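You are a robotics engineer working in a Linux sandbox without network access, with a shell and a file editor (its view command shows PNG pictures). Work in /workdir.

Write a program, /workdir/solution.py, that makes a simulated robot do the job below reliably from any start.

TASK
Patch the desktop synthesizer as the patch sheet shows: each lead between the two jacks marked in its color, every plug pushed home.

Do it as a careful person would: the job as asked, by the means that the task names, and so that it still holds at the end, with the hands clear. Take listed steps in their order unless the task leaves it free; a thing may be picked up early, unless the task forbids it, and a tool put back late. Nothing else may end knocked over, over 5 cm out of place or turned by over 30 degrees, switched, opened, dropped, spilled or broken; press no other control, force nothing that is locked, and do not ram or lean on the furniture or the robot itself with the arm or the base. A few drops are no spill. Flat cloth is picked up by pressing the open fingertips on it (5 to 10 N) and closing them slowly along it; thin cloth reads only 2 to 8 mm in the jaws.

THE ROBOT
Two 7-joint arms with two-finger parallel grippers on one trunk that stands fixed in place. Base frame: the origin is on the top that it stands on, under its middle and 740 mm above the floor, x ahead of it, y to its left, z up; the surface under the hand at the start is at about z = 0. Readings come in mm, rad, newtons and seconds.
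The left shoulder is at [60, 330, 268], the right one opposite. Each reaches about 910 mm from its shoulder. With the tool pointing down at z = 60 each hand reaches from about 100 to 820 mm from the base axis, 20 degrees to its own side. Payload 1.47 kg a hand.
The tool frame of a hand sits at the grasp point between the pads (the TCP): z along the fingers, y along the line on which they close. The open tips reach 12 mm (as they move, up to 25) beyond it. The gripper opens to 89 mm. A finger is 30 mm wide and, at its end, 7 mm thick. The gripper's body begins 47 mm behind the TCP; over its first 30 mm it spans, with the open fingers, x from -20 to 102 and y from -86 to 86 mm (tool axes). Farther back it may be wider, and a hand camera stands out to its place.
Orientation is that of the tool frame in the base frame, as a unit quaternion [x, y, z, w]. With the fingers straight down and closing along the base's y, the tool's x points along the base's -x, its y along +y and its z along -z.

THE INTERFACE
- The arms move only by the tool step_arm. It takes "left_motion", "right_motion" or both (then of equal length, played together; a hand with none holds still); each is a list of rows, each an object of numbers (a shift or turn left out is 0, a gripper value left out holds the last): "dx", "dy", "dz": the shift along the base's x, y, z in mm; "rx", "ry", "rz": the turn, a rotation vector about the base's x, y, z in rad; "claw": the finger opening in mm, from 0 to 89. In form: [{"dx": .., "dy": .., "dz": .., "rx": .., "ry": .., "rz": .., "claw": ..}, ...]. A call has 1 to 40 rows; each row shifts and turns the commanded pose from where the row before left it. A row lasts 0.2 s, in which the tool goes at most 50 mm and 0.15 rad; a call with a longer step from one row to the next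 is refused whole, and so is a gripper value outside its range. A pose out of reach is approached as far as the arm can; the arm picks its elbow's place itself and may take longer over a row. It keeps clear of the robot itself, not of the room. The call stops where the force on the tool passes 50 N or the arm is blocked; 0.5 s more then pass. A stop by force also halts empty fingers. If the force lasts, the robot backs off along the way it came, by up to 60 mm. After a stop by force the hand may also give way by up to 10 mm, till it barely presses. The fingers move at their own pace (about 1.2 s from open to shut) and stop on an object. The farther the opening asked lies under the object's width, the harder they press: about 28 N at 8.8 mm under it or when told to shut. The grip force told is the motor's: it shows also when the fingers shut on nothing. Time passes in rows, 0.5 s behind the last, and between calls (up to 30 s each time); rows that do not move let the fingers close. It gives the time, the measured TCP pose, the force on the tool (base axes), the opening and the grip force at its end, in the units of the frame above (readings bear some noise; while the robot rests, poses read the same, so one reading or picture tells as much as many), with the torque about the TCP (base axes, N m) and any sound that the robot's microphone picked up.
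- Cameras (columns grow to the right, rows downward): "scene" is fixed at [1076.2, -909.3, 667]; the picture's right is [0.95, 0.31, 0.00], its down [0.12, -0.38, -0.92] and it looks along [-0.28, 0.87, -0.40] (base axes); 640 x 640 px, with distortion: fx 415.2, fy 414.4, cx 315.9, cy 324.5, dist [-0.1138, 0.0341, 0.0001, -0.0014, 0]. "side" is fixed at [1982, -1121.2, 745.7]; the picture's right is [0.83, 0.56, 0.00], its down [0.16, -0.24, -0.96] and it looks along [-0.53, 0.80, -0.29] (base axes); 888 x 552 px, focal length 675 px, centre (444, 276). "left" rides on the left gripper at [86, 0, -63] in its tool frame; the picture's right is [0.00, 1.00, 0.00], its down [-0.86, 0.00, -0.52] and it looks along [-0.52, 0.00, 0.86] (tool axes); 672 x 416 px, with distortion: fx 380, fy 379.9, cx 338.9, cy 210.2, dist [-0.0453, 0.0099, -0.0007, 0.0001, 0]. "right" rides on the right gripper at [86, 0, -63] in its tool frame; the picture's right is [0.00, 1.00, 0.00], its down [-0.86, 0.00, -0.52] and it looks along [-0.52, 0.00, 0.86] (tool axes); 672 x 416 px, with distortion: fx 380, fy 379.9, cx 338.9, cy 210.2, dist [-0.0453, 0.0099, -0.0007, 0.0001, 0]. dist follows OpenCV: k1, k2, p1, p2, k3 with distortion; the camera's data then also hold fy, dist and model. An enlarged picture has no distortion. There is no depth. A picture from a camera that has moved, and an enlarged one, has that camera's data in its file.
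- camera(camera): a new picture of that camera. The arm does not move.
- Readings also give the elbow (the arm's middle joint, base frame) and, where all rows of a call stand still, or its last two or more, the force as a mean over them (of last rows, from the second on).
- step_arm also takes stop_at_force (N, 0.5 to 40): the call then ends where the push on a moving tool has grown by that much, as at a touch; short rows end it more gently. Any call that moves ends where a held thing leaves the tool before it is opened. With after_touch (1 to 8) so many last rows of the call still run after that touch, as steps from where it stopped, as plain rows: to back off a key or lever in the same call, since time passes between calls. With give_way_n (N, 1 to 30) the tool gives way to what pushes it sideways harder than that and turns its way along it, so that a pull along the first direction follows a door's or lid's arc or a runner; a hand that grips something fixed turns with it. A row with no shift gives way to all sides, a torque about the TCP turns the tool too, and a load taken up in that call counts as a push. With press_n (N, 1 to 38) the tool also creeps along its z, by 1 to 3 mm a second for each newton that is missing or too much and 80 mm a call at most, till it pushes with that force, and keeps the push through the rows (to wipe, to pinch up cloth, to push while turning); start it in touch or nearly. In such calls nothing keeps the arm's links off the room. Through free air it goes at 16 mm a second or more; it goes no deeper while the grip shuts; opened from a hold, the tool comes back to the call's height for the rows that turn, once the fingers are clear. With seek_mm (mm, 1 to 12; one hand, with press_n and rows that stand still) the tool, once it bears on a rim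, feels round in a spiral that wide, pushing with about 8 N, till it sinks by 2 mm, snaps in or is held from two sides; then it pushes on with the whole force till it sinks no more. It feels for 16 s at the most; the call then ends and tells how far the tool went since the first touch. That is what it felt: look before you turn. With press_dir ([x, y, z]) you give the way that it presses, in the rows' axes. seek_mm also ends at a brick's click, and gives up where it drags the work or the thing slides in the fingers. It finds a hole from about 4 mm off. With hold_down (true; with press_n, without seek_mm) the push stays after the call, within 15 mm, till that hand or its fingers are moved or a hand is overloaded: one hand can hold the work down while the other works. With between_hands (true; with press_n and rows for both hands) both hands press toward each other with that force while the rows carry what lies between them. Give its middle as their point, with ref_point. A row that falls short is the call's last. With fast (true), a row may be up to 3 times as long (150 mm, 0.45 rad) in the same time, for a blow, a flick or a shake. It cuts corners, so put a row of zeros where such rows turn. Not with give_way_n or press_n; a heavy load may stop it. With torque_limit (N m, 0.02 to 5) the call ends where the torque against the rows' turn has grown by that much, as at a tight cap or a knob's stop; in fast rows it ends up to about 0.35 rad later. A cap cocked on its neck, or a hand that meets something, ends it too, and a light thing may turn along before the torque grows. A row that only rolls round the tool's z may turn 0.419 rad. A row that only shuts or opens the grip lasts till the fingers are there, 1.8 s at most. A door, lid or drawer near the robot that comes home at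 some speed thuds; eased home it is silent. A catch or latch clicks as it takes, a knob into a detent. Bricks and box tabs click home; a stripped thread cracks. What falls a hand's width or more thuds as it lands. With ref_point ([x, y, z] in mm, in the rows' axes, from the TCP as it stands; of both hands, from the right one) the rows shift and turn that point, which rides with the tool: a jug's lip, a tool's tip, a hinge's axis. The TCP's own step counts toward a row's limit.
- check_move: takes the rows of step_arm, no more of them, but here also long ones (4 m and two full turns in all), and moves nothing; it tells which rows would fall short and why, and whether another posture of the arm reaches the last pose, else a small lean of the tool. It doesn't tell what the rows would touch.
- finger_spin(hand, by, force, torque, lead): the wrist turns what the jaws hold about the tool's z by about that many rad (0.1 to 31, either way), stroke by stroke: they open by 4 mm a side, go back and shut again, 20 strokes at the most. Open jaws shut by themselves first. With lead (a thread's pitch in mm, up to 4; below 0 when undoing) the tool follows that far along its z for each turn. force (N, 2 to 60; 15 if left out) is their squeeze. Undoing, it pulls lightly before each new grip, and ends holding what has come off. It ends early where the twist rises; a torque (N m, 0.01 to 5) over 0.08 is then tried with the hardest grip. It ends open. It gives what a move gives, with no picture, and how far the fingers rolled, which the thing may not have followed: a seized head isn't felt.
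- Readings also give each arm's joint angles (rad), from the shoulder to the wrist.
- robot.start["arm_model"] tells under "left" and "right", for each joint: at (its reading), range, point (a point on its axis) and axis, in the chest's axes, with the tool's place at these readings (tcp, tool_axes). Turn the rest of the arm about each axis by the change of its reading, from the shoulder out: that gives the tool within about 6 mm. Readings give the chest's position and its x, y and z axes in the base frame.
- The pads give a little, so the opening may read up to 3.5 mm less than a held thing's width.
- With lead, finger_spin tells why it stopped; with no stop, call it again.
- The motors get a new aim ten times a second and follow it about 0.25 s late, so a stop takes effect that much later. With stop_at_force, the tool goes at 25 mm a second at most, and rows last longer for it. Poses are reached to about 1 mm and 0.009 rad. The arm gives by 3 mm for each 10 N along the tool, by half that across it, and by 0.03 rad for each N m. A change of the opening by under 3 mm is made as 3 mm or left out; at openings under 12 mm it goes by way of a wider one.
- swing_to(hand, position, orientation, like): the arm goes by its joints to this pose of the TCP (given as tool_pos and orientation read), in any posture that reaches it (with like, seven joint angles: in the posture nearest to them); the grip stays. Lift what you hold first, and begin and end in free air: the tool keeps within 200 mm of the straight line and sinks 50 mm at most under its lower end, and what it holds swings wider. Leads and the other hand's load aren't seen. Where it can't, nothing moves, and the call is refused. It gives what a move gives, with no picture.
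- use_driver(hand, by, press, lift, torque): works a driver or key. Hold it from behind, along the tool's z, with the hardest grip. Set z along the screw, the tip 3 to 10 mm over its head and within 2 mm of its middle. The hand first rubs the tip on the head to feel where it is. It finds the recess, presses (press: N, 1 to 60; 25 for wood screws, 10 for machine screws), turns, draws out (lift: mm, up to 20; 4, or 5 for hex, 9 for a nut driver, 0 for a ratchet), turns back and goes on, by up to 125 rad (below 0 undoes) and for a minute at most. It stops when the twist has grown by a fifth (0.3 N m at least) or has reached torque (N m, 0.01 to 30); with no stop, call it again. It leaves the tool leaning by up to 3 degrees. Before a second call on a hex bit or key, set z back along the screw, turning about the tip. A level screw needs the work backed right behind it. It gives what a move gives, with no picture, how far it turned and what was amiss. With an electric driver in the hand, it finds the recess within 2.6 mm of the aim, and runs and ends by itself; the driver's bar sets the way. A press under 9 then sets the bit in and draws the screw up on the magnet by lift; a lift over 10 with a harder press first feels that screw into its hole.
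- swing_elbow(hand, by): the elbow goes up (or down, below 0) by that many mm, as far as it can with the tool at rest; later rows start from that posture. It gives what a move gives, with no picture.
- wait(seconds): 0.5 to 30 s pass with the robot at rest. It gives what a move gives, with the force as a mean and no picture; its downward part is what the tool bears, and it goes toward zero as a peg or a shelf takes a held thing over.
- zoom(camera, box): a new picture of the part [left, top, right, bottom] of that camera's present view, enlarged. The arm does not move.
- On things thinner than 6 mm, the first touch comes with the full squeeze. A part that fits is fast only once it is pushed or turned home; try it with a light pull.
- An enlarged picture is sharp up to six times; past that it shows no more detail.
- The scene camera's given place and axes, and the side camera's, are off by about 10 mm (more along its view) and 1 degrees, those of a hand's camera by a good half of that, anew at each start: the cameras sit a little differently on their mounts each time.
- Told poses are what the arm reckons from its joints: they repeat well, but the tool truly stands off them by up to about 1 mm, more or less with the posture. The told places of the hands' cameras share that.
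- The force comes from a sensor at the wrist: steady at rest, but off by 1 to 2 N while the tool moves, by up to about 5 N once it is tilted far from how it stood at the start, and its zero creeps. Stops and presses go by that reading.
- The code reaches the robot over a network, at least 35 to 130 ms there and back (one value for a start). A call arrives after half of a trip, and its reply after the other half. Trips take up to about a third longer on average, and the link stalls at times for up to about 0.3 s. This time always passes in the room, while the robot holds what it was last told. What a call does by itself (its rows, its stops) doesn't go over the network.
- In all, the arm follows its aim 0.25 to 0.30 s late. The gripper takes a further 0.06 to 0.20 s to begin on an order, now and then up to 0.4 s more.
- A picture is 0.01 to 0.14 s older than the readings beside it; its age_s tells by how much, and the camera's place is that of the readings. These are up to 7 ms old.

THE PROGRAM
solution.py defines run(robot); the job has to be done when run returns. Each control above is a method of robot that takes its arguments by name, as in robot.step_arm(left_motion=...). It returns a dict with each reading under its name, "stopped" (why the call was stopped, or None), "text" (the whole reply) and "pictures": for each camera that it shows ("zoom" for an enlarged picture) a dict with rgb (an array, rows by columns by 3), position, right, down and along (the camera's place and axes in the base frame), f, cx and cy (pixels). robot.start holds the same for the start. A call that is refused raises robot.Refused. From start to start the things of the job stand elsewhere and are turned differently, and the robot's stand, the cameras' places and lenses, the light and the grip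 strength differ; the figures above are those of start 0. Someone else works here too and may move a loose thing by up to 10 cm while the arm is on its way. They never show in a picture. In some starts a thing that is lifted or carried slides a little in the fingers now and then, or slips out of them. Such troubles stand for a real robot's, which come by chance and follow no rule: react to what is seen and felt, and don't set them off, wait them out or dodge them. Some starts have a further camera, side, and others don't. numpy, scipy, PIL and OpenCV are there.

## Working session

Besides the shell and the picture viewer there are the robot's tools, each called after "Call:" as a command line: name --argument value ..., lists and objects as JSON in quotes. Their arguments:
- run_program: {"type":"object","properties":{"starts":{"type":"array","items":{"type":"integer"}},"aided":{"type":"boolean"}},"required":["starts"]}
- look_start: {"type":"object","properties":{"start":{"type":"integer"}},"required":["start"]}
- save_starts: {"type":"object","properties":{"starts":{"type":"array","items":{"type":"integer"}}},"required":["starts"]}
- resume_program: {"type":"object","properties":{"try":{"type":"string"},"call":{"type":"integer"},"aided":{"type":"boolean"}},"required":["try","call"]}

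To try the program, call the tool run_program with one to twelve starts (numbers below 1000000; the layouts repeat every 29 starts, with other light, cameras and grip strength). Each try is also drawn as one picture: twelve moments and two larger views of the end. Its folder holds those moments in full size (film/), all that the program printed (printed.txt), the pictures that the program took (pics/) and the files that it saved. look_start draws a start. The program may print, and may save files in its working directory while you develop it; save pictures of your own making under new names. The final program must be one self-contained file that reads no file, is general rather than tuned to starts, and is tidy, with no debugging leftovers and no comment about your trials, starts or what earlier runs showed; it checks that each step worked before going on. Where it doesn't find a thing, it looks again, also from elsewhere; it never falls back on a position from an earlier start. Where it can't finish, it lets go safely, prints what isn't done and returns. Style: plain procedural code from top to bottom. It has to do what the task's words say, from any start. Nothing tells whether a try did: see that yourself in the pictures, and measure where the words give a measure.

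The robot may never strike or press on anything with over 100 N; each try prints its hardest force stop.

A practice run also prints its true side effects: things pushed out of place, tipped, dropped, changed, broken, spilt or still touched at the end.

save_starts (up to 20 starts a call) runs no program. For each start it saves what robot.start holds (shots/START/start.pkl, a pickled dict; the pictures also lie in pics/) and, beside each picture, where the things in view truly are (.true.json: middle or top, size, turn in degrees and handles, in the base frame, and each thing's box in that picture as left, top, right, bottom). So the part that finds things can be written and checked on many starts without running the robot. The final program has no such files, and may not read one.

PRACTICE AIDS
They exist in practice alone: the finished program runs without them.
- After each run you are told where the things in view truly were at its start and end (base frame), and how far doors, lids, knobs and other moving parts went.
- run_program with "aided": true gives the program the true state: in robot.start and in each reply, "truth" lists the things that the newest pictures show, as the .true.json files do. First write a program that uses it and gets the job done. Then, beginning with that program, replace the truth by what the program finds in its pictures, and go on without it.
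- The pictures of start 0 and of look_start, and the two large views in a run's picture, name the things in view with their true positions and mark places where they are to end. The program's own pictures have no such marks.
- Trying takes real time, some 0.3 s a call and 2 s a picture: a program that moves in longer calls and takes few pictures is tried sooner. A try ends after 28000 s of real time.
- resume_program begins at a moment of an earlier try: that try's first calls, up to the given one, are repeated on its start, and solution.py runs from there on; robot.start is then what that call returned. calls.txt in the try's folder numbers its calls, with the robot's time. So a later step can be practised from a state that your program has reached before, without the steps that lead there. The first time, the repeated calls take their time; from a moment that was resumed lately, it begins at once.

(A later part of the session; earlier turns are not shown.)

```bash
cd /workdir && cat src/h_plug.py
```

```text
# ---------------------------------------------------------------- finding plugs

def learn_colours(hand, views):
    """A table for this camera: how likely each colour of pixel shows each lead, judged by the panel's white."""
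    points = to_base(S.synth, [[54 * module - 189 + u, v, 0] for module in (0, 3)
                               for u in range(-20, 21, 5) for v in range(-66, 30, 6)])
    seen = np.concatenate([sample(view, points[None])[0][in_picture(view, points, 3)]
                           for view in views if view.hand == hand]).astype(float)
    cast = seen[seen.max(1) < 250].sum(0)
    white = np.percentile(seen[:, 1], 62) * cast / cast[1]
    kinds = [(shade, 0.28, (0, 0.08, 0.18)) for shade in COLOURS.values()]
    kinds += [(shade, 0.25, (0, 0.05)) for shade in BACKGROUNDS]
    levels = np.arange(4, 256, 8, dtype=np.float32)
    pixels = np.stack(np.meshgrid(levels, levels, levels, indexing="ij"), -1).reshape(-1, 3)
    odds = []
    for shade, dimmest, glosses in kinds:
        shown = np.array([np.minimum(white * gain * (np.array(shade) + gloss), 255)
                          for gain in np.geomspace(dimmest, 1.4, 16) for gloss in glosses], np.float32)
        spread = 5 + 0.035 * np.linalg.norm(shown, axis=1)
        odds.append((np.exp(-0.5 * (pair_distances(pixels, shown) / spread) ** 2) / spread ** 3).mean(1))
    total, S.colour_table[hand] = sum(odds) + 2e-7, {}
    for odd, (name, shade) in zip(odds, COLOURS.items()):
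        strength = (pixels / white).min(1) if name == "white" else np.ptp(pixels / white, axis=1) / np.ptp(shade)
        S.colour_table[hand][name] = (strength * odd / total).astype(np.float32).reshape(32, 32, 32)


def likeness(view, colour, size):
    """How much each pixel shows the lead, from 0 to 1, with size pixels to the mm; the sheet is left out."""
    rgb = cv2.GaussianBlur(view.rgb, (0, 0), 0.6) >> 3
    image = S.colour_table[view.hand][colour][rgb[..., 0], rgb[..., 1], rgb[..., 2]]
    nearby = cv2.dilate(cv2.GaussianBlur(image, (0, 0), 1.5 * size), np.ones((int(24 * size) | 1,) * 2, np.uint8))
    image = np.clip(image / np.maximum(0.65 * nearby, 0.2) - 0.25, 0, 1)
    face = on_sheet(S.sheet, *np.mgrid[-SHEET_HALF_WIDTH:SHEET_HALF_WIDTH:22j, 0:300:16j])
    face = project(view, face[in_picture(view, face, -300)])
    if len(face):
        cv2.fillConvexPoly(image, cv2.convexHull(face.astype(np.int32)), 0)
    knobs = to_base(S.synth, [[u, v, z] for u in range(-212, 213, 53) for v in (30, 54) for z in (0, 15)])
    if colour == "white" and in_picture(view, knobs, -300).any():
        cv2.fillConvexPoly(image, cv2.convexHull(project(view, knobs[in_picture(view, knobs, -300)]).astype(np.int32)), 0)
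    return cv2.GaussianBlur(image, (0, 0), 0.5 * size)


def plug_template(gap):
    """Spots just inside and outside a plug's outline, as rows (from the tip, sideways, bulge of a rim, weight)."""
    sides = [(s, k * w, 0, 0, k) for s, w in ((17, 5.6), (20, 5.6), (24, 5.6), (28, 5.6), (32, 5.6), (35, 5.5))
             for k in (-1, 1)]
    front = [(13.8, w, -np.sqrt(27 - w * w), -1, 0) for w in (-3.8, -3, 3, 3.8)]
    back = [(s, k * w, 1.5, 0, k) for s, w in ((40.5, 4.7), (46, 2.9), (49.5, 2.6)) for k in (-1, 1)]
    return np.array([(s + way * gap * ds, w + way * gap * dw, bulge, -way * weight / len(spots))
                     for weight, spots in ((0.5, sides), (0.2, front), (0.3, back))
                     for s, w, bulge, ds, dw in spots for way in (-1, 1)])


def height_of(points):
    """Distance from points to the table or the synthesizer's case; below 0 inside them."""
    return np.minimum(points[..., 2], box_distance(to_frame(S.synth, points), (*-SYNTH_HALF, -99), (*SYNTH_HALF, 0)))


def plug_scores(views, images, points, axes, gap=1.4):
    """How well the two best pictures show a plug at each point with each axis; 1 is a perfect match."""
    from_tip, sideways, bulge, weights = plug_template(gap).T
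    scores = [np.zeros(len(points))]
    for view, image in zip(views, images):
        sight = unit(points - view.told[0])
        across = np.cross(axes, sight)
        slant = np.abs((axes * sight).sum(1)) / np.maximum(np.linalg.norm(across, axis=1), 0.3)
        along = POINT_TO_TIP - from_tip - slant[:, None] * bulge
        spots = points[:, None] + along[..., None] * axes[:, None] + sideways[:, None] * unit(across)[:, None]
        scores.append(sample(view, spots, image) @ weights * in_picture(view, points, 4))
    sunk = np.max([radius - height_of(points + along * axes) for along, radius in ((POINT_TO_TIP, 1), (0, 5), (-POINT_TO_CABLE, 2))], 0)
    return np.sort(scores, axis=0)[-2:].mean(0) - 0.0004 * np.abs(points[:, 2] - 10) - 0.025 * np.maximum(sunk - 3, 0)


def blob_pixels(image, size):
    """Where the colour lies about as thick as a plug's barrel."""
    thick = cv2.GaussianBlur(image, (0, 0), 3.5 * size) - 0.8 * cv2.GaussianBlur(image, (0, 0), 12 * size)
    window = np.ones((int(16 * size) | 1,) * 2, np.uint8)
    rows, columns = np.nonzero((thick == cv2.dilate(thick, window)) & (thick > 0.25))
    order = np.argsort(-thick[rows, columns])
    return np.c_[columns, rows][order]


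def rough_plugs(views, images, points):
    """How well a plug fits somewhere along a row of points, and its best point and axis, facing either way."""
    axes = np.array([np.cos(dip) * heading(yaw) - np.sin(dip) * UP for dip in (0.1, 0.6, 1.1)
                     for yaw in np.radians(np.arange(0, 360, 12))])
    points, axes = np.repeat(points, len(axes), 0), np.tile(axes, (len(points), 1))
    scores = plug_scores(views, images, points, axes, 2.4)
    best = [np.where(way * axes @ axes[scores.argmax()] > 0, scores, -1).argmax() for way in (1, -1)]
    return scores.max(), [(points[k], axes[k]) for k in best]


def refine_plug(views, images, point, axis):
    """The plug that fits best: draw places and axes at random, each time round the best of those before."""
    random, mean, spread = np.random.default_rng(0), np.r_[point, 14 * axis], np.diag([9.0, 9, 25, 9, 9, 25])
    for gap in np.geomspace(2.2, 0.7, 12):
        tried = random.multivariate_normal(mean, spread, 240)
        tried[:, 3:] = 14 * unit(tried[:, 3:])
        good = tried[np.argsort(-plug_scores(views, images, tried[:, :3], tried[:, 3:] / 14, gap))[:24]]
        mean, spread = good.mean(0), 0.35 * spread + (good - mean).T @ (good - mean) / len(good)
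    point, axis = np.r_[mean[:2], max(mean[2], LEAST_HEIGHT)], unit(mean[3:])
    return SimpleNamespace(point=point, axis=axis, beyond=0, score=plug_scores(views, images, mean[None, :3], axis[None])[0])


def free_room(points):
    """Distance from points to the nearest thing that stands on the table, the arms' feet too."""
    feet = np.array([foot_of(hand)[:2] for hand in HANDS])
    return np.minimum(room_at(points), pair_distances(points[:, :2], feet).min(1) - FOOT_RADIUS)


def plausible(plug):
    """Parts of the panel and of the robot can look like a plug, so more is asked of one seen close to them."""
    return free_room(plug.point[None])[0] > 1 and plug.score > (0.6 if free_room(plug.point[None] * [1, 1, 0])[0] > 10 else 0.7)


def find_plugs(colour, views, centre, reach):
    """The loose plugs of that colour within reach of the centre, the plainest first."""
    sizes = [view.f / (1.1 * view.told[0][2]) for view in views]
    images = [likeness(view, colour, size) for view, size in zip(views, sizes)]
    found = []
    for view, image, size in zip(views, images, sizes):
        rows = []
        for pixel in blob_pixels(image, size)[:60]:
            camera, sight = ray(view, pixel)
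            points = camera + np.outer((np.arange(125, 4, -7) - camera[2]) / min(sight[2], -0.1), sight)
            points = points[np.minimum.accumulate(free_room(points) > 2) & (np.linalg.norm((points - centre)[:, :2], axis=1) < reach)]
            if len(points):
                rows.append((sight, *rough_plugs(views, images, points)))
        for sight, score, starts in sorted(rows, key=lambda row: -row[1])[:12]:
            known = [np.linalg.norm(np.cross(plug.point - camera, sight)) for plug in found if plausible(plug)]
            if score > 0.15 and min(known, default=99) > 9:
                found.append(max((refine_plug(views, images, *start) for start in starts), key=lambda plug: plug.score))
    plugs, taken = [], [to_base(S.synth, JACKS[jack] + 13 * UP) for jack in S.seated]
    for plug in sorted(filter(plausible, found), key=lambda plug: -plug.score):
        if all(np.linalg.norm(plug.point - point) > 14 for point in taken):
            plugs.append(plug)
            taken.append(plug.point)
    return plugs


def trace_cable(colour, views, start, way):
    """Follow the cable from one of its ends, keeping the likeliest ways; gives points along it and how well each shows."""
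    images = []
    for view in views:
        size = view.f / view.told[0][2]
        image = likeness(view, colour, size)
        thin = image - cv2.morphologyEx(image, cv2.MORPH_OPEN, np.ones((int(14 * size) | 1,) * 2, np.uint8))
        images.append(np.minimum(cv2.GaussianBlur(thin, (0, 0), 1.2 * size), 0.4) / 0.4)
    random, ways = np.random.default_rng(0), way[None]
    paths, shown, scores = start[None, None], np.zeros((1, 1)), np.zeros(1)
    for _ in range(int(CABLE_LENGTH / TRACE_STEP)):
        old = np.repeat(np.arange(len(ways)), 12000 // len(ways))
        new = unit(ways[old] + random.normal(0, 0.2, (len(old), 3)))
        points = paths[old, -1] + TRACE_STEP * new
        seen = np.mean([sample(view, points[None], image)[0] * in_picture(view, points) for view, image in zip(views, images)], 0)
        fresh = np.linalg.norm(paths[old, :-2] - points[:, None], axis=2).min(1, initial=99) > 10
        total = scores[old] + fresh * seen ** 2 - 1.2 * ((new - ways[old]) ** 2).sum(1) - 9 * (height_of(points) < 0)
        order = np.argsort(-total)
        kept = order[np.sort(np.unique(np.round(np.c_[points / 3, 3 * new])[order], axis=0, return_index=True)[1])[:800]]
        paths, shown = np.concatenate([paths[old[kept]], points[kept, None]], 1), np.c_[shown[old[kept]], seen[kept]]
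        ways, scores = new[kept], total[kept]
    return paths[0], shown[0]


# ---------------------------------------------------------------- the plug in the fingers

def held_axis(tilt):
    return np.stack([np.sin(tilt), np.zeros_like(tilt, float), np.cos(tilt)], -1)


def held_picture(hand, around=()):
    position, axes = pose_now(hand)
    corners = np.array([[x, y, z] for x, z in ((-2, 60), (8, 22)) for y in (-14, 14)])
    return look_closer(hand, np.array([*(corners @ axes.T + position), *around]))


def pin_outline(camera, tilt):
    """Spots on the outline of the pin and the barrel's rim, from the ball of the tip: (spots, outward ways, weights)."""
    axis, side = held_axis(tilt), heading(np.pi / 2)
    sight = unit(PINCH + PINCH_TO_TIP * axis - camera)
    ahead, near = unit(axis - (axis @ sight) * sight), held_axis(tilt + np.pi / 2)
    ways = [np.cos(angle) * ahead + np.sin(angle) * side for angle in np.linspace(-1.05, 1.05, 7)]
    spots = [(PIN_RADIUS * way, way, 0.25 / 7) for way in ways]
    spots += [(k * PIN_RADIUS * side - back * axis, k * side, 0.4 / 16) for back in range(1, 9) for k in (-1, 1)]
    face, bulge = (PIN_RADIUS - PIN_LENGTH) * axis, np.sign(near @ ahead) * near
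    spots += [(face + k * w * side + np.sqrt(25 - w * w) * bulge, ahead, 0.35 / 8) for w in (2.4, 3, 3.6, 4.2) for k in (-1, 1)]
    return [np.array(part) for part in zip(*spots)]


def find_tip(views, level, expected_tilt):
    """Where the ball of the held plug's tip is in the tool; in the last picture it stands at that level."""
    position, axes = views[-1].tool
    camera = (camera_pose(views[-1])[0] - position) @ axes
    roots = [np.sqrt(cv2.GaussianBlur(view.rgb.astype(np.float32), (0, 0), view.f / 1000) + 4) for view in views]
    ahead, sideways = (part.reshape(-1, 1) for part in np.meshgrid(np.arange(-9, 33, 0.2), np.arange(-2, 2.1, 0.2)))
    arms = (ahead * np.cross(UP, axes[:, 1]) + sideways * axes[:, 1] + (level - (position + axes @ PINCH)[2]) * UP) @ axes
    fits = [(0, None)]
    for tilt in np.radians(np.arange(4, 90, 4)):
        near = arms[np.abs(np.arctan2(arms[:, 0], arms[:, 2]) - tilt) < 0.09]
        if len(near):
            spots, ways, weights = pin_outline(camera, tilt)
            contrast = 1
            for view, image in zip(views, roots):
                inner, outer = (sample(view, (PINCH + near[:, None] + spots + gap * ways) @ view.tool[1].T + view.tool[0], image)
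                                for gap in (-0.25, 0.25))
                contrast = contrast * (np.linalg.norm(outer - inner, axis=2) + 0.15)
            scores = (contrast ** (0.5 / len(views)) @ weights - 0.5 * (tilt - expected_tilt) ** 2
                      - 0.003 * (np.linalg.norm(near, axis=1) - PINCH_TO_TIP) ** 2)
            fits.append((scores.max(), PINCH + near[scores.argmax()]))
    score, ball = max(fits, key=lambda fit: fit[0])
    note("pin", score, ball)
    if score < 0.6:
        raise Setback("no plug shows in the fingers")
    return ball
```

```bash
cd /workdir && sed -n 1,260p src/i_plan.py
```

```text
# ---------------------------------------------------------------- planning a plug's way
#
# A plug is picked up lying, and so sits aslant in the fingers.  Its tip is set into the jack's mouth and the hand
# goes on over the jack, which stands the plug up.

def station_pose(station):
    axes = tool_axes(*station[1:])
    return station.place - axes @ FINGERTIPS, axes


def holding(point, place, axes):
    """The station that has this point of the tool at that place."""
    yaw, roll, pitch = Rotation.from_matrix(axes * [1, -1, -1]).as_euler("ZXY")
    return Station(place + axes @ (FINGERTIPS - point), yaw, -pitch, roll)


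def station_now(hand):
    return holding(np.zeros(3), *pose_now(hand))


def raised(station, height):
    return station._replace(place=np.r_[station.place[:2], height])


def lifted(station, by):
    return raised(station, station.place[2] + by)


def foot_of(hand):
    return S.arms[hand].points[0] * [1, 1, 0]


def wrist_turn(hand, station):
    return wrap(station.yaw - yaw_of(station.place - foot_of(hand)))


def way_through(hand, stations):
    """Stations in short steps; the way goes round the arms' feet and keeps the wrist off its stop."""
    feet, way = [foot_of(other_hand(hand)), foot_of(hand)], []
    for a, b in zip(stations, stations[1:]):
        first, last = (np.r_[wrist_turn(hand, s), s.lean, s.roll, np.linalg.norm((s.place - feet)[:, :2], axis=1).clip(0, 260)]
                       for s in (a, b))
        steps = int(np.ceil(max(np.linalg.norm(b.place - a.place) / 40, *np.abs(last - first)[:3] / [0.25, 0.15, 0.15], 1)))
        for share in np.arange(1, steps + 1) / steps:
            place, (wrist, lean, roll, *radii) = a.place + (b.place - a.place) * share, first + (last - first) * share
            for foot, radius in zip(feet, radii):
                out = (place - foot) * [1, 1, 0]
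                place = place + unit(out) * max(0, radius - np.linalg.norm(out))
            way.append(Station(place, yaw_of(place - foot_of(hand)) + wrist, lean, roll))
    return way


def strain_at(hand, stations, count=12):
    """The least awkwardness with which the arm takes each station; infinite where it cannot."""
    arm = S.arms[hand]
    positions, axes = (np.repeat(part, count, 0) for part in zip(*map(station_pose, stations)))
    q, good = solve_joints(arm, first_guesses(arm, positions, count), (positions, axes), 22)
    strain = np.full(len(q), np.inf)
    for rows in np.array_split(np.flatnonzero(good & (limit_margin(arm, q) > LIMIT_MARGIN)), len(q) // 400 + 1):
        if len(rows):
            strain[rows] = np.where(clearance(arm, q[rows], PARKED) > 0, awkwardness(arm, q[rows]), np.inf)
    return strain.reshape(-1, count).min(1)


def follow(hand, tracks, stations):
    """Let the arm follow stations from each (first posture, present posture, worst awkwardness) that can."""
    first, q, worst = tracks
    arm = S.arms[hand]
    for station in stations:
        if len(q):
            q, reached = solve_joints(arm, q, station_pose(station), 5)
            good = reached & (limit_margin(arm, q) > LIMIT_MARGIN) & (clearance(arm, q, PARKED) > 0)
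            first, q, worst = first[good], q[good], np.maximum(worst, awkwardness(arm, q))[good]
    return first, q, worst


def present_track(hand):
    q = joints(hand)[None]
    return q, q, np.zeros(1)


def first_tracks(hand, pick, standing):
    """Postures over the plug, unlike each other, followed down to it; or only the present one."""
    over = raised(pick, HOVER_HEIGHT)
    if standing:
        return follow(hand, present_track(hand), way_through(hand, [station_now(hand), over, pick]))
    starts = []
    for q in postures(S.arms[hand], station_pose(over), PARKED, ARCH_HEIGHT, 72) if gripper_fits(pick) else []:
        if all(np.abs(q - other).max() > 0.25 for other in starts):
            starts.append(q)
    starts = np.array(starts[:14]).reshape(-1, 7)
    return follow(hand, (starts, starts, np.zeros(len(starts))), way_through(hand, [over, pick]))


def gripper_spheres(station):
    position, axes = station_pose(station)
    spheres = np.array(FINGER_SPHERES + GRIPPER_SPHERES, float)
    return spheres[:, :3] @ axes.T + position, spheres[:, 3]


def gripper_fits(station, floor=0.0):
    centres, radii = gripper_spheres(station)
    return (np.minimum(room_at(centres), centres[:, 2] - floor) > radii).all()


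def dip_of(plug):
    return np.arcsin(-plug.axis[2])


def seating_grips(plug, rolls):
    """The pads take only a short piece of the barrel, with their rear corner, so that it can turn."""
    place, dip = plug.point - (PINCH_TO_TIP - POINT_TO_TIP) * plug.axis, dip_of(plug)
    leans = {max(-0.1, np.pi / 2 - tilt - dip): cost for tilt, cost in GRIP_TILTS[::-1]}
    grips = [SimpleNamespace(plug=plug, tilt=np.pi / 2 - dip - lean, cost=cost + 1.5 * abs(roll),
                             pick=holding(PINCH, place, turn(roll * plug.axis) @ tool_axes(yaw_of(plug.axis), lean)))
             for lean, cost in leans.items() if lean < 0.75 for roll in rolls]
    floor = plug.point[2] - BARREL_RADIUS - 15 * np.sin(max(dip, 0))
    return [grip for grip in grips if gripper_fits(grip.pick, floor - 0.5)]


def moving_grips(plug, rolls):
    """Grips that serve only to lay the plug elsewhere."""
    return [SimpleNamespace(plug=plug, tilt=np.pi / 2 - flip, cost=abs(lean) + 1.5 * abs(roll),
                            pick=holding(np.array([-22 * lean, 0, 19 + 6 * abs(lean) + 3 * abs(roll)]), plug.point,
                                         turn(roll * plug.axis) @ tool_axes(yaw_of(plug.axis) + flip, lean)))
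            for flip in (0, np.pi) for lean in (0, 0.4, -0.4) for roll in rolls]


def mishaps(hand, station):
    """The cost of trying again, there, what has gone wrong before."""
    return sum(cost * (np.linalg.norm(old.place - station.place) / 30 + np.abs(wrap(old.yaw - station.yaw)) / spread
                       + (abs(old.lean - station.lean) + abs(old.roll - station.roll)) / 0.2 < 1)
               for failed, old, cost, spread in S.mishaps if failed == hand)


def takings(grips, standing):
    """The grips that a hand can reach, each with that hand and its tracks."""
    found = [SimpleNamespace(plug=grip.plug, tilt=grip.tilt, pick=grip.pick, cost=grip.cost + mishaps(hand, grip.pick),
                             hand=hand, tracks=first_tracks(hand, grip.pick, standing))
             for hand in ([standing] if standing else HANDS) for grip in grips]
    return [taking for taking in found if len(taking.tracks[0])]


def jack_station(jack, yaw, back, height):
    """The pinch so far before the jack and so high over it."""
    place = to_base(S.synth, JACKS[jack] + UP * height) - back * heading(yaw)
    return holding(PINCH, place, tool_axes(yaw, -UPRIGHT_TILT))


def jack_mark(jack, yaw):
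    return Station(to_base(S.synth, JACKS[jack]), yaw)


def seating_stations(jack, yaw):
    """Looking at the jack, with the tip in its mouth, and with the plug at home."""
    return [jack_station(jack, yaw, back, height) for back, height in ((19, 40), (21, 22), (0, PINCH_TO_TIP - PIN_LENGTH))]


def loose_count(colour):
    return sum(jack not in S.seated for jack in S.patch[colour])


def seated_jack(colour):
    return next((jack for jack in S.patch[colour] if jack in S.seated), None)


def arch_points():
    """Points along the cables that rise from the seated plugs."""
    points, angle = [np.array([[9999.0, 0, 0]])], np.linspace(0, np.pi, 13)[:, None]
    for colour in set(S.seated.values()):
        ends = JACKS[[jack for jack in S.seated if S.seated[jack] == colour]]
        height = 0.45 * np.sqrt(max(CABLE_LENGTH ** 2 - (np.ptp(ends, axis=0) ** 2).sum(), 0)) if len(ends) == 2 else 30
        points.append(ends[0] + (ends[-1] - ends[0]) * (1 - np.cos(angle)) / 2 + UP * (35 + height * np.sin(angle)))
    return to_base(S.synth, np.concatenate(points))


def brushing(station, arches):
    """How much the gripper would push into the cables; the camera, which can hook them, counts most."""
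    centres, radii = gripper_spheres(station)
    depth = radii + 15 - pair_distances(centres, arches).min(1)
    return np.maximum(depth, 0) @ [4 if sphere[0] > 50 else 1 for sphere in FINGER_SPHERES + GRIPPER_SPHERES] / 150


def hidden(station, jack, arches):
    """How near the seated plugs and their cables come to the camera's line of sight to the jack."""
    position, axes = station_pose(station)
    sight = np.linspace(position + axes @ CAMERA_IN_TOOL, to_base(S.synth, JACKS[jack]), 20)
    things = np.concatenate([arches] + [to_base(S.synth, JACKS[[j]] + [[0, 0, 8], [0, 0, 22]]) for j in S.seated])
    return max(0, 18 - pair_distances(sight, things).min()) / 6


def hand_yaw(hand, station):
    """The station's yaw, counted on through the turn of the wrist."""
    return yaw_of(station.place - foot_of(hand)) + wrist_turn(hand, station)


def windings(hand, pick, last, anchor, leaving=np.pi):
    """The cable leaves the fingers at an angle from the camera's side: how far it has to go round them to its other end,
    after the straight way and after the way round the other side of that end."""
    before, after = yaw_of(anchor - pick.place), yaw_of(anchor - last.place)
    sweep = wrap(after - before)
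    angle = wrap(pick.yaw + leaving - before) + hand_yaw(hand, last) - hand_yaw(hand, pick) - sweep
    return np.abs(angle), np.abs(angle + 2 * np.pi * np.sign(sweep)) + 0.5


def cable_cost(hand, pick, last, other_end, hanging):
    """A far plug that is not seated comes to lie as planned only if that is about behind the hand."""
    if hanging:
        angle = wrap(last.yaw + np.pi - yaw_of(other_end - last.place))
        return np.interp(np.abs(angle), (0, 0.7, 1.25, 1.9, np.pi), (0, 0.1, 1, 5, 9))
    return (np.interp(np.minimum(*windings(hand, pick, last, other_end)), (0, 1.9, 2.6, 3.3, 6.5), (0, 0.25, 1, 3.5, 7))
            + 0.1 * np.abs(hand_yaw(hand, last) - hand_yaw(hand, pick)))


def remembered(key, work):
    """Work a thing out only once for each state of the panel."""
    key = key, frozenset(S.seated), tuple(np.round(S.synth.origin / 15))
    if key not in S.memory:
        S.memory[key] = work()
    return S.memory[key]


def jack_costs(hand, jack):
    """For each yaw at the jack: what the other cables have against it, and the arm's strain."""
    def work():
        stations, arches = [seating_stations(jack, yaw) for yaw in S.synth.yaw + JACK_YAWS], arch_points()
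        cost = [brushing(home, arches) + hidden(first, jack, arches) if abs(wrist_turn(hand, home)) < 3.05 else np.inf
                for first, _, home in stations]
        strain = strain_at(hand, [station for three in stations for station in three[::2]])
        return np.array(cost), strain.reshape(-1, 2).max(1)

    return remembered((hand, "jack", jack), work)


def seating_costs(colour, hand, pick):
    """For each jack and each lie of the far plug: (jack, far plug, cost of each yaw till the lead is patched, strain)."""
    anchor = seated_jack(colour)
    for jack in set(S.patch[colour]) - {anchor}:
        last = jack_mark(jack, S.synth.yaw + JACK_YAWS)
        cost, strain = jack_costs(hand, jack)
        ends = loose_ends(colour, jack) if anchor is None else [(0, lying_plug(to_base(S.synth, JACKS[anchor]), 0))]
        for further, far in ends if strain.min() < np.inf else []:
            cable = cable_cost(hand, pick, last, far.point, anchor is None)
            yield jack, far, cost + further + cable + mishaps(hand, last), strain


def feet_distance(points):
    return pair_distances(np.atleast_2d(points)[:, :2], np.array([foot_of(hand)[:2] for hand in HANDS])).min()


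def table_margin(place):
    """How far the place lies within that part of the table on which things were seen."""
    return cv2.pointPolygonTest(S.table, place[:2], True)


def board_margin(place):
    """How far the place lies within a board; below 0 beside the boards."""
    return max([cv2.pointPolygonTest(board, place[:2], True) for board in S.boards], default=-99)
```

```bash
cd /workdir && sed -n 261,510p src/i_plan.py
```

```text
def resting_at(place, yaw, dip=LOOSE_END_DIP):
    """A plug as it would lie at that place of the table."""
    return lying_plug(place + UP * BOARD_HEIGHT * (board_margin(place) > 0), yaw, dip)


def crowding(points, colour):
    """Grows as the points near the other leads that lie about."""
    others = [np.linspace(p[0].point, p[-1].point, 20) for c, p in S.lying.items() if c != colour and p]
    nearest = min([pair_distances(np.atleast_2d(points), line).min() for line in others], default=70)
    return max(0, 70 - nearest) / 30


def lying_plug(place, yaw, dip=LOOSE_END_DIP):
    return SimpleNamespace(point=place, axis=np.cos(dip) * heading(yaw) - np.sin(dip) * UP, score=0)


def touchdown_of(plug):
    """Where a hanging plug's tip is set down, so that it is drawn a little before it lies like this."""
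    return plug.point + (POINT_TO_TIP + 8) * heading(yaw_of(plug.axis)) - 9 * UP


def table_cost(plug):
    """What speaks against the plug's lying there on the table."""
    both = np.array([plug.point, touchdown_of(plug)])
    room, margin = (room_at(both) + [0, 12]).min(), table_margin(both[1])
    if room < 30 or margin < 0 or feet_distance(both) < 105:
        return np.inf
    return (max(0, 35 - margin) + max(0, 65 - room) + max(0, 35 - abs(board_margin(plug.point)))) / 30


def panel_cost(plug, colour):
    """And on the panel, where it is hard to see on a module of its own colour."""
    u = to_frame(S.synth, plug.point)[0]
    shades = MODULE_RGB[np.clip((u + [196, 216, 236]) // 54, 0, 7).astype(int)]
    alike = np.mean(unit(shades) @ unit(np.array(COLOURS[colour])) > 0.97)
    return 0.8 + 0.8 * alike + 2 * (colour == "white") if abs(u) < 175 else np.inf


def resting_places(jack, colour):
    """Where the loose plug may lie, on the table or the panel, while the other sits in the jack: (cost, plug)."""
    hole, arches, places = to_base(S.synth, JACKS[jack]), arch_points(), []
    others = arches[np.linalg.norm((arches - hole)[:, :2], axis=1) > 5, :2]
    spots = [JACKS[jack] + LOOSE_END_REACH * heading(angle) for angle in np.radians(np.arange(0, 360, 10))]
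    spots = [spot - PANEL_HEIGHT * UP for spot in spots if spot[1] < SYNTH_HALF[1]]
    spots += [np.array([JACKS[jack, 0] + way * LOOSE_END_REACH, -30, 0]) for way in (-1, 1)]
    for spot in spots:
        place = to_base(S.synth, spot + 9 * UP)
        plug = resting_at(place, yaw_of(place - hole))
        cost = panel_cost(plug, colour) if spot[2] == 0 else table_cost(plug)
        gaps = pair_distances(np.linspace(hole, place, 8)[2:, :2], others).min(1, initial=999)
        if cost < np.inf and gaps[-1] > 70:
            places.append((cost + crowding(place, colour) + max(0, 35 - gaps.min()) / 20, plug))
    return places


def scattered_cost(colour, plug):
    """About what it would cost to go on from the plug, however it comes to lie round about there."""
    yaw, costs = yaw_of(plug.axis), []
    for shift, twist in (((0, 0), 0), ((5, 20), 0.3), ((-15, -20), -0.3)):
        grips = seating_grips(lying_plug(plug.point + turn(UP * yaw)[:, :2] @ shift, yaw + twist, dip_of(plug)), ROLLS[:3])
        hopes = [grip.cost + (cost + np.maximum(strain, later)).min() for hand in (HANDS if grips else [])
                 for grip, strain in zip(grips, strain_at(hand, [grip.pick for grip in grips], 8)) if strain < np.inf
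                 for _, _, cost, later in seating_costs(colour, hand, grip.pick)]
        costs.append(min(hopes + [HOPELESS * loose_count(colour)]))
    return np.mean(costs)


def outlook(colour, plug):
    """The same, but no less than a plan for the plug as it lies truly costs."""
    rough, worst = scattered_cost(colour, plug), 1.5 * HOPELESS * loose_count(colour)
    plan = best_seating(colour, [plug], None, 30) if rough < HOPELESS * loose_count(colour) else None
    return max(rough, plan.cost) if plan else worst


def loose_ends(colour, jack):
    """How the far plug could lie while the other sits in the jack: (cost till it is seated too, plug)."""
    def work():
        places = resting_places(jack, colour)
        seated, S.seated = S.seated, {**S.seated, jack: colour}
        ends = [(cost + outlook(colour, plug), plug) for cost, plug in places]
        S.seated = seated
        return ends

    return remembered(("ends", jack), work)


def carry_height(first, last, arches):
    near = pair_distances(arches[:, :2], np.linspace(first, last, 12)[:, :2]).min(1) < 35
    return np.clip(arches[near, 2].max(initial=0) + 35, 135, 225)


def tethered_leg(hand, pick, last, anchor, arches):
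    """From the pick to the last station, over the cables between, on that side of the seated end that winds least."""
    height, detour = carry_height(pick.place, last.place, arches), []
    if np.argmin(windings(hand, pick, last, anchor)):
        first, sweep = yaw_of(pick.place - anchor), wrap(yaw_of(last.place - anchor) - yaw_of(pick.place - anchor))
        for share in (1 / 3, 2 / 3):
            place = anchor + 55 * heading(first + share * (sweep - 2 * np.pi * np.sign(sweep)))
            yaw = (1 - share) * hand_yaw(hand, pick) + share * hand_yaw(hand, last)
            detour.append(raised(Station(place, yaw), max(height, 175)))
    nearer = pick._replace(place=pick.place + (anchor - pick.place) * (height - 110) / 450)
    return [pick, lifted(pick, 30), raised(nearer, max(height, pick.place[2] + 55)), *detour, raised(last, height), last]


def hanging_legs(pick, last, touchdown, arches, hanging_height):
    """From the pick to over the far plug's place, and from there, laying the lead down, to the last station."""
    first = touchdown + HANGS_BEHIND * heading(last.yaw)
    height, level = carry_height(first, first + 0.75 * (last.place - first), arches), first[2] + HANGS_BELOW
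    over = raised(Station(first, last.yaw), level + 30)
    drawn = raised(Station(first + 0.35 * (last.place - first), last.yaw), max(level - 35, height))
    return [[pick, lifted(pick, 30), raised(Station(pick.place - 60 * heading(pick.yaw), pick.yaw), hanging_height),
             raised(over, max(hanging_height, level + 30)), over],
            [over, raised(over, level), drawn, raised(last, height), last]]


def hanging_clear(way, arches):
    """Whether a lead that hangs from the fingers passes everything on the level part of the way."""
    top = max(s.place[2] for s in way)
    points = np.array([s.place - HANGS_BEHIND * heading(s.yaw) - UP * drop for s in way if s.place[2] > top - 1
                       for drop in (60, 130, 200, 255)])
    return min(room_at(points).min() - 25, feet_distance(points) - 90, pair_distances(points, arches).min() - 45) > 0


def seating_legs(taking, last, far, hanging, arches):
    """The legs of the way to the jack; a hanging lead is carried at the least height at which it passes everything."""
    if not hanging:
        return [way_through(taking.hand, tethered_leg(taking.hand, taking.pick, last, far.point, arches))]
    for height in (345, 400, 470, 540):
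        legs = [way_through(taking.hand, leg) for leg in hanging_legs(taking.pick, last, touchdown_of(far), arches, height)]
        if hanging_clear(legs[0], arches):
            return legs
    return None


def strains_cable(colour, taking, leg):
    """Whether the leg takes the plug farther from the lead's seated end than the cable allows."""
    if seated_jack(colour) is None:
        return False
    top = to_base(S.synth, JACKS[seated_jack(colour)] + 35 * UP)
    reach = np.linalg.norm([station.place - top for station in [taking.pick, *leg]], axis=1)
    return reach.max() > max(reach[0] + 8, CABLE_LENGTH)


def tried_out(colour, taking, legs, after, cost, **more):
    """The plan, if the cable allows its legs and the arm can follow them and the stations after them; or None."""
    if legs is None or strains_cable(colour, taking, legs[0]):
        return None
    first, _, worst = follow(taking.hand, taking.tracks, sum(legs, []) + way_through(taking.hand, after))
    if len(first) == 0:
        return None
    return SimpleNamespace(taking=taking, legs=legs, cost=cost + worst.min(), posture=first[worst.argmin()], **more)


def cheapest(*plans):
    return min(filter(None, plans), key=lambda plan: plan.cost, default=None)


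def seating_choices(colour, options):
    """Every way to seat a plug, as (hoped cost, cost without strain, taking, jack, the far plug, yaw)."""
    choices = []
    for taking in options:
        switch = 0.3 * (np.abs(joints(other_hand(taking.hand)) - PARKED).max() > 0.35)
        for jack, far, cost, strain in seating_costs(colour, taking.hand, taking.pick):
            cost = cost + switch + taking.cost
            hope = cost + np.maximum(strain, taking.tracks[2].min())
            choices += [(hope[k], cost[k], taking, jack, far, S.synth.yaw + JACK_YAWS[k]) for k in np.flatnonzero(hope < np.inf)]
    return sorted(choices, key=lambda choice: choice[0])


def plan_seating(colour, options, patience):
    """The best plan found to seat a plug after one of these takings, or None."""
    arches, hanging, best, tried = arch_points(), seated_jack(colour) is None, None, []
    for hope, cost, taking, jack, far, yaw in seating_choices(colour, options):
        if len(tried) > patience or best and (hope > best.cost - 0.1 or len(tried) > 40):
            break
        if tried.count((id(taking), jack, yaw)) < 3:
            tried.append((id(taking), jack, yaw))
            seating = seating_stations(jack, yaw)
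            legs = seating_legs(taking, seating[0], far, hanging, arches)
            best = cheapest(best, tried_out(colour, taking, legs, seating + [raised(seating[-1], HOVER_HEIGHT)], cost,
                                            jack=jack, yaw=yaw, laid=[far] * hanging))
    return best


def best_seating(colour, plugs, standing, patience):
    """Rolled grips are tried only where the straight ones give no easy plan."""
    best = None
    for rolls in (ROLLS[:1], ROLLS[1:3], ROLLS[3:]):
        if best is None or best.cost > 1.5 + 4 * abs(rolls[0]):
            grips = [grip for plug in plugs for grip in seating_grips(plug, rolls)]
            best = cheapest(best, plan_seating(colour, takings(grips, standing), patience))
    return best


def laying_places(colour, held):
    """Where to lay the held plug for a better pick: (cost till the lead is patched, plug).  A free lead trails after it."""
    if seated_jack(colour) is not None:
        return loose_ends(colour, seated_jack(colour))
    length, places = CABLE_LENGTH + 2 * POINT_TO_CABLE, []
    others = [plug.point for plug in S.lying[colour] if np.linalg.norm(plug.point - held.point) > 100]
    far = np.r_[(others + [held.point - length * heading(yaw_of(held.axis))])[0][:2], 8]
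    for angle in np.radians(np.arange(-180, 180, 10)):
        for drawn in (0, 60, 120):
            yaw = yaw_of(held.point - far) + angle
            plug = resting_at(far + (length + drawn) * heading(yaw), yaw, 0)
            line = np.linspace(far, plug.point, 12)[2:]
            if room_at(line).min() > 5:
                places.append((table_cost(plug) + 0.3 * crowding(line, colour) + abs(angle), plug))
    places = [place for place in sorted(places, key=lambda place: place[0])[:15] if place[0] < np.inf]
    places.sort(key=lambda place: place[0] + scattered_cost(colour, place[1]))
    return [(cost + outlook(colour, plug), plug) for cost, plug in places[:5]]


def plan_laying(colour, options):
    """The best plan found to lay a plug down, after one of these takings, where it can be picked up well; or None."""
    best, before = None, S.laid_at[colour] + [plug.point for plug in S.lying[colour]]
    choices = [(cost + taking.cost + 2 * sum(np.linalg.norm(laid.point - old) < 45 for old in before), taking, laid)
               for held in {id(taking.plug): taking.plug for taking in options}.values()
               for cost, laid in laying_places(colour, held) for taking in options if taking.plug is held]
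    for cost, taking, laid in sorted(choices, key=lambda choice: choice[0] + choice[1].tracks[2].min())[:200]:
        if best and cost + taking.tracks[2].min() > best.cost - 0.1:
            break
        old, new = (tool_axes(yaw_of(plug.axis), -dip_of(plug)) for plug in (taking.plug, laid))
        position, axes = station_pose(taking.pick)
        down = holding((taking.plug.point - position) @ axes, laid.point + 7 * UP, new @ old.T @ axes)
        other_end = laid.point - LOOSE_END_REACH * heading(yaw_of(laid.axis))
        winding = windings(taking.hand, taking.pick, down, other_end, yaw_of(-taking.plug.axis) - taking.pick.yaw)[0]
        if winding < np.pi and gripper_fits(down):
            height = max(taking.pick.place[2] + 45, carry_height(taking.pick.place, down.place, arch_points()) - 25)
            after = [lifted(down, 25), down, raised(down, HOVER_HEIGHT)]
            leg = way_through(taking.hand, [taking.pick, raised(taking.pick, height), raised(down, height), after[0]])
            best = cheapest(best, tried_out(colour, taking, [leg], after, cost, jack=None, laid=[laid]))
    return best


def choose_plan(colour, plugs, standing=None):
    """Seat a plug if that is easy enough, else lay it down better; the more often it was moved, the less picky."""
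    seating = best_seating(colour, plugs, standing, 250)
    if seating and seating.cost < 6 + 2 * len(S.laid_at[colour]):
        return seating
    for rolls in (ROLLS[:1], ROLLS[1:]):
        laying = plan_laying(colour, takings([g for plug in plugs for g in moving_grips(plug, rolls)], standing))
        if laying:
            return laying if seating is None or laying.cost < seating.cost - 1 else seating
    return seating
```

```bash
cd /workdir && cat src/j_handle.py
```

```text
# ---------------------------------------------------------------- handling a plug

def go_along(hand, way, step=25.0, **options):
    """Move along the stations; anything that stops the hand is a setback."""
    stopped = glide(hand, [station_pose(station) for station in way], step, **options)
    if stopped:
        raise Setback("the hand was stopped: " + stopped)


def nearest_station(hand, way):
    here = station_now(hand)
    return int(np.argmin([np.linalg.norm(s.place - here.place) + 60 * abs(wrap(s.yaw - here.yaw)) for s in way]))


def feel_along(hand, way):
    """Move slowly along the stations, heeding any pull of a cable; a second stop is a setback."""
    if glide(hand, [station_pose(station) for station in way], 12, stop_at_force=4.5):
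        note_stop("felt", hand, nearest_station(hand, way), len(way))
        check_grip(hand)
        go_along(hand, way[nearest_station(hand, way):], 12, stop_at_force=4.5)


def can_follow(hand, way):
    return len(follow(hand, present_track(hand), way)[0]) > 0


def settle(hand, pose, tolerance):
    """Correct what is left of the way to a pose close by."""
    for _ in range(4):
        if np.linalg.norm(pose_now(hand)[0] - pose[0]) > tolerance:
            glide(hand, [pose], 4)


def grip_width(hand):
    return S.reading[hand + "_grip_width"]


def check_grip(hand, least=9.0):
    if not least < grip_width(hand) < 2 * BARREL_RADIUS + 2:
        raise Setback("the fingers have no good hold of the plug (%.1f mm)" % grip_width(hand))


def pick_up(hand, pick, least):
    """The fingertips go down round the barrel, or till they feel what it lies on; deeper if the hold is poor."""
    above = lifted(pick, 18)
    go_along(hand, way_through(hand, [station_now(hand), raised(pick, HOVER_HEIGHT), above]), 35)
    command("wait", seconds=0.5)
    settle(hand, station_pose(above), 1.2)
    for deeper in (0, 2):
        pose = station_pose(lifted(pick, -deeper))
        touched = glide(hand, [pose], 3, stop_at_force=4)
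        if touched:
            note("touched at", (pose_now(hand)[0] - pose[0]))
            glide(hand, [shifted(pose_now(hand), UP)])
        else:
            settle(hand, pose, 0.8)
        set_grip(hand, 0)
        note_held("picked", hand)
        width = grip_width(hand)
        if least < width < 2 * BARREL_RADIUS + 2:
            return
        set_grip(hand, OPENING)
        if touched:
            break
    raise Setback("the fingers got no good hold of the plug (%.1f mm)" % width)


def aim(hand, jack):
    """Where the camera sees the jack, and the picture, which shows the plug too."""
    place = to_base(S.synth, JACKS[jack])
    view = close = held_picture(hand, place + 17 * heading(np.arange(8) * np.pi / 4))
    spots = {number: pixel for number, pixel in spot_jacks(view, S.synth, 8).items() if number == jack}
    if not spots:
        view = look(hand)
        spots = fit_synth(view, S.synth, (12, 5))[1]
    if not spots:
        raise Setback("the jack is not where it was")
    offsets = []
    for number, pixel in spots.items():
        camera, sight = ray(view, pixel)
        offsets.append(camera + sight * (place[2] - camera[2]) / sight[2] - to_base(S.synth, JACKS[number]))
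    offset = np.median(offsets, 0)
    note("hole offset", offset, len(spots))
    S.synth = frame(S.synth.origin + 0.3 * offset, S.synth.yaw)
    return place + offset, close


def pinch_now(hand):
    position, axes = pose_now(hand)
    return position + axes @ PINCH


def push_now(hand):
    return force_now(hand) - S.force_zero


def feel_tip(hand, hole, tilt, view):
    """Touch the panel beside the jack and look again: gives where the ball of the plug's tip is in the tool."""
    position, axes = pose_now(hand)
    beside = hole + 5 * axes[:, 1] - axes @ (PINCH + PINCH_TO_TIP * held_axis(tilt))
    glide(hand, [(np.r_[beside[:2], position[2] - 3], axes)], 4, stop_at_force=3)
    if not glide(hand, [shifted(pose_now(hand), (hole[2] + 14 - pinch_now(hand)[2]) * UP)], 1.2, stop_at_force=2.5):
        raise Setback("the pin did not meet the panel")
    views = [view, held_picture(hand)]
    note_view("tip", *views, hole=hole, tilt=tilt)
    note_held("touch %.1f" % (pinch_now(hand) - hole)[2], hand)
    return find_tip(views, hole[2] + PIN_RADIUS, tilt)


def press_along(hand, shifts, force):
    step_rows(hand, [dict(dx=shift[0], dy=shift[1]) for shift in shifts],
              press_n=float(np.clip(force + S.force_zero[2], 1, force + 3)), press_dir=[0, 0, -1])
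    check_grip(hand, 7)


def stand_up(hand, hole, yaw, ball, short):
    """Set the tip down just short of the jack's mouth and, pressing lightly, take the pinch over the jack.
    Tells whether the plug may stand now."""
    axes, ahead = pose_now(hand)[1], heading(yaw)
    reach, caught = (axes @ (ball - PINCH)) @ ahead, False
    glide(hand, [shifted(pose_now(hand), 4 * UP)], 4)
    for height in (3.5, 1.7, 0):
        glide(hand, [(hole - short * np.clip(reach / 15, 0, 1) * ahead + (PIN_RADIUS + height) * UP - axes @ ball, axes)], 3)
    for count in range(12):
        rest = (hole - pinch_now(hand)) @ ahead + (1.5 if caught else 0)
        if count and (rest < 0.5 or not caught and reach - rest > 11):
            break
        steps = int(np.clip(np.ceil(rest), 1, 4))
        aside = caught * axes[:, 1] * np.clip(0.4 * push_now(hand) @ axes[:, 1], -1, 1)
        press_along(hand, [UP * 0] * (2 * (count == 0)) + [ahead * min(rest / steps, 1.0) + aside / steps] * steps, 2.7)
        caught = caught or push_now(hand) @ ahead < -2
        note_held("arc %s" % ((pinch_now(hand) - hole) @ np.c_[ahead, axes[:, 1], UP]), hand)
        if push_now(hand) @ ahead < -13:
            glide(hand, [shifted(pose_now(hand), -10 * ahead)], 4)
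            raise Setback("the plug does not turn in the fingers")
    note("caught", caught, "sunk", np.linalg.norm(ball - PINCH) + PIN_RADIUS - (pinch_now(hand) - hole)[2])
    return caught or reach < 9


def rock_in(hand, yaw, level):
    """Rock the standing plug, pressing lightly, till the pinch has sunk to the level."""
    ways = np.c_[heading(yaw), pose_now(hand)[1][:, 1]]
    for shift in [0.8 * push_now(hand), *(ways @ way for way in ((-4, 0), (4, 3), (4, -3), (-4, -3), (0, 3)))]:
        if pinch_now(hand)[2] > level:
            press_along(hand, np.outer([0.5, 0.5, 0, 0], shift), 5)
            note("  rock", level - pinch_now(hand)[2], push_now(hand))


def held_by_jack(hand):
    """Whether the plug, with the push taken off it, resists a small move to either side."""
    glide(hand, [shifted(pose_now(hand), push_now(hand).clip([-5, -5, 0], 8) * 0.55 + 0.5 * UP)], 3)
    side, pushes = pose_now(hand)[1][:, 1], []
    for way in (1.5, -3, 1.5):
        step_rows(hand, [dict(dx=way * side[0], dy=way * side[1])] * 2)
        pushes.append(push_now(hand) @ side)
    note("sideways", np.array(pushes))
    return pushes[1] - pushes[0] > 4.2


def press(hand, most, lowest):
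    """Push down in steps, giving way sideways, till the plug snaps in and a little more; tells whether it did."""
    snapped, waited, push = "snap" in S.heard, 0, push_now(hand)
    note("from", pinch_now(hand)[2] - lowest)
    while not (snapped and push[2] > 13) and waited < 4 and pinch_now(hand)[2] > lowest:
        down = np.clip(0.35 * ((17 if snapped else most) - push[2]), 0, 2.2)
        before = pinch_now(hand)[2]
        if step_rows(hand, [dict(dx=0.27 * push[0], dy=0.27 * push[1], dz=-down)]):
            break
        waited += snapped or down < 1 and before - pinch_now(hand)[2] < 0.3
        snapped, push = "snap" in S.heard, push_now(hand)
        note("  press", pinch_now(hand)[2] - lowest, push, snapped)
    for _ in range(2):
        push = push_now(hand)
        if np.linalg.norm(push) > 5:
            step_rows(hand, [dict(dx=0.15 * push[0], dy=0.15 * push[1], dz=0.27 * push[2])])
    return snapped


def find_jack(hand, jack, yaw):
    """Get the held plug to stand with its pin in the jack; gives the jack's place."""
    for short in (1, 3.5, 1, 2.5):
        go_along(hand, seating_stations(jack, yaw)[:1], 5, stop_at_force=6)
        check_grip(hand, FIRM_WIDTH - 0.3)
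        hole, view = aim(hand, jack)
        S.force_zero = force_now(hand)
        ball = feel_tip(hand, hole, S.tilt, view)
        S.tilt = np.arctan2(*(ball - PINCH)[[0, 2]])
        if S.tilt > np.radians(75):
            raise Setback("the plug lies too flat in the fingers")
        if stand_up(hand, hole, yaw, ball, short):
            level = hole[2] + np.linalg.norm(ball - PINCH) + PIN_RADIUS - 4.5
            rock_in(hand, yaw, level)
            if held_by_jack(hand):
                return hole
            S.tilt = UPRIGHT_TILT if pinch_now(hand)[2] > level + 2 else S.tilt
        glide(hand, [shifted(pose_now(hand), 14 * UP)], 5, stop_at_force=6)
    raise Setback("the pin did not find the jack")


def push_in(plan):
    """Put the held plug into the jack and press it home, with a new grip if it slides in the fingers."""
    hand, S.trying = plan.taking.hand, jack_mark(plan.jack, plan.yaw)
    S.heard.discard("snap")
    hole = find_jack(hand, plan.jack, plan.yaw)
    for again in range(3):
        if again:
            set_grip(hand, OPENING)
            axes = tool_axes(plan.yaw, -UPRIGHT_TILT)
            glide(hand, [(hole + 22 * UP - axes @ [0, 0, 19], axes)], 3, stop_at_force=8)
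            set_grip(hand, 0)
            note_held("regrip", hand)
        if press(hand, 42 if again else 30, hole[2] + 13):
            return
        note_held("stuck", hand)
    raise Setback("the plug did not go home")


def let_go(hand):
    """Open the fingers and rise from among the cables; where one holds the hand back, go down a little and aside."""
    set_grip(hand, OPENING)
    lowest = station_now(hand).place[2]
    for count, aside in enumerate(ESCAPES):
        here = station_now(hand)
        clear = raised(here, max(HOVER_HEIGHT, here.place[2] + 5))
        if not glide(hand, [station_pose(clear)], 4.5, stop_at_force=max(3, 3 * (count - 4))):
            break
        note_stop("hooked", hand, count)
        here = station_now(hand)
        below = raised(here, max(lowest, here.place[2] - 8))
        beside = below._replace(place=below.place + turn(UP * here.yaw)[:, :2] @ aside)
        glide(hand, [station_pose(below)], 4)
        glide(hand, [station_pose(beside)], 4, stop_at_force=3)


def carry(plan):
    """Take the held plug along the plan's legs, letting a hanging lead come to rest between them."""
    hand = plan.taking.hand
    for count, leg in enumerate(plan.legs):
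        S.way_back = None if count else [plan.taking.pick] + leg
        if count:
            note_hang(plan)
            command("wait", seconds=2)
        feel_along(hand, leg)
        check_grip(hand)
    note_far(plan)
    if plan.jack is None:
        glide(hand, [shifted(pose_now(hand), -25 * UP)], 5, stop_at_force=4)


def carry_out(colour, plan):
    hand, S.tilt, S.way_back = plan.taking.hand, plan.taking.tilt, None
    pick_up(hand, plan.taking.pick, 9 if plan.jack is None else FIRM_WIDTH)
    carry(plan)
    S.lying[colour] = plan.laid or S.lying[colour]
    if plan.jack is None:
        S.laid_at[colour].append(plan.laid[0].point)
    else:
        push_in(plan)
        S.seated[plan.jack], S.lying[colour] = colour, plan.laid
    let_go(hand)
    note_far(plan)


def carry_back(hand):
    """Take the held plug back the way it came, which also undoes what its cable has caught on, and set it down."""
    pick, way = S.way_back[0], S.way_back[1:]
    feel_along(hand, way[nearest_station(hand, way)::-1])
    glide(hand, [station_pose(lifted(pick, 3))], 4, stop_at_force=3)


def lay_aside(hand, colour):
    """Lay the held plug of a free lead where it can be picked up well; gives the plugs as they then lie."""
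    axis = pose_now(hand)[1] @ held_axis(max(S.tilt, 0.9))
    plug = SimpleNamespace(point=pinch_now(hand) + (PINCH_TO_TIP - POINT_TO_TIP) * axis, axis=axis)
    plan = plan_laying(colour, [SimpleNamespace(hand=hand, plug=plug, pick=station_now(hand), cost=0, tracks=present_track(hand))])
    if plan is None:
        return []
    carry(plan)
    return plan.laid


def put_down(hand, colour):
    """After a setback: lay down what the fingers may hold, and lift the hand clear."""
    laid = []
    try:
        if 1.5 < grip_width(hand) < OPENING - 3:
            if np.linalg.norm(pinch_now(hand) - to_base(S.synth, JACKS), axis=1).min() < 45:
                go_along(hand, [lifted(station_now(hand), 20)], 5, stop_at_force=6)
            if S.way_back:
                carry_back(hand)
            laid = S.lying[colour] if S.way_back else lay_aside(hand, colour)
    except Setback as setback:
        print("While laying it down:", setback)
    S.lying[colour] = laid
    let_go(hand)
```

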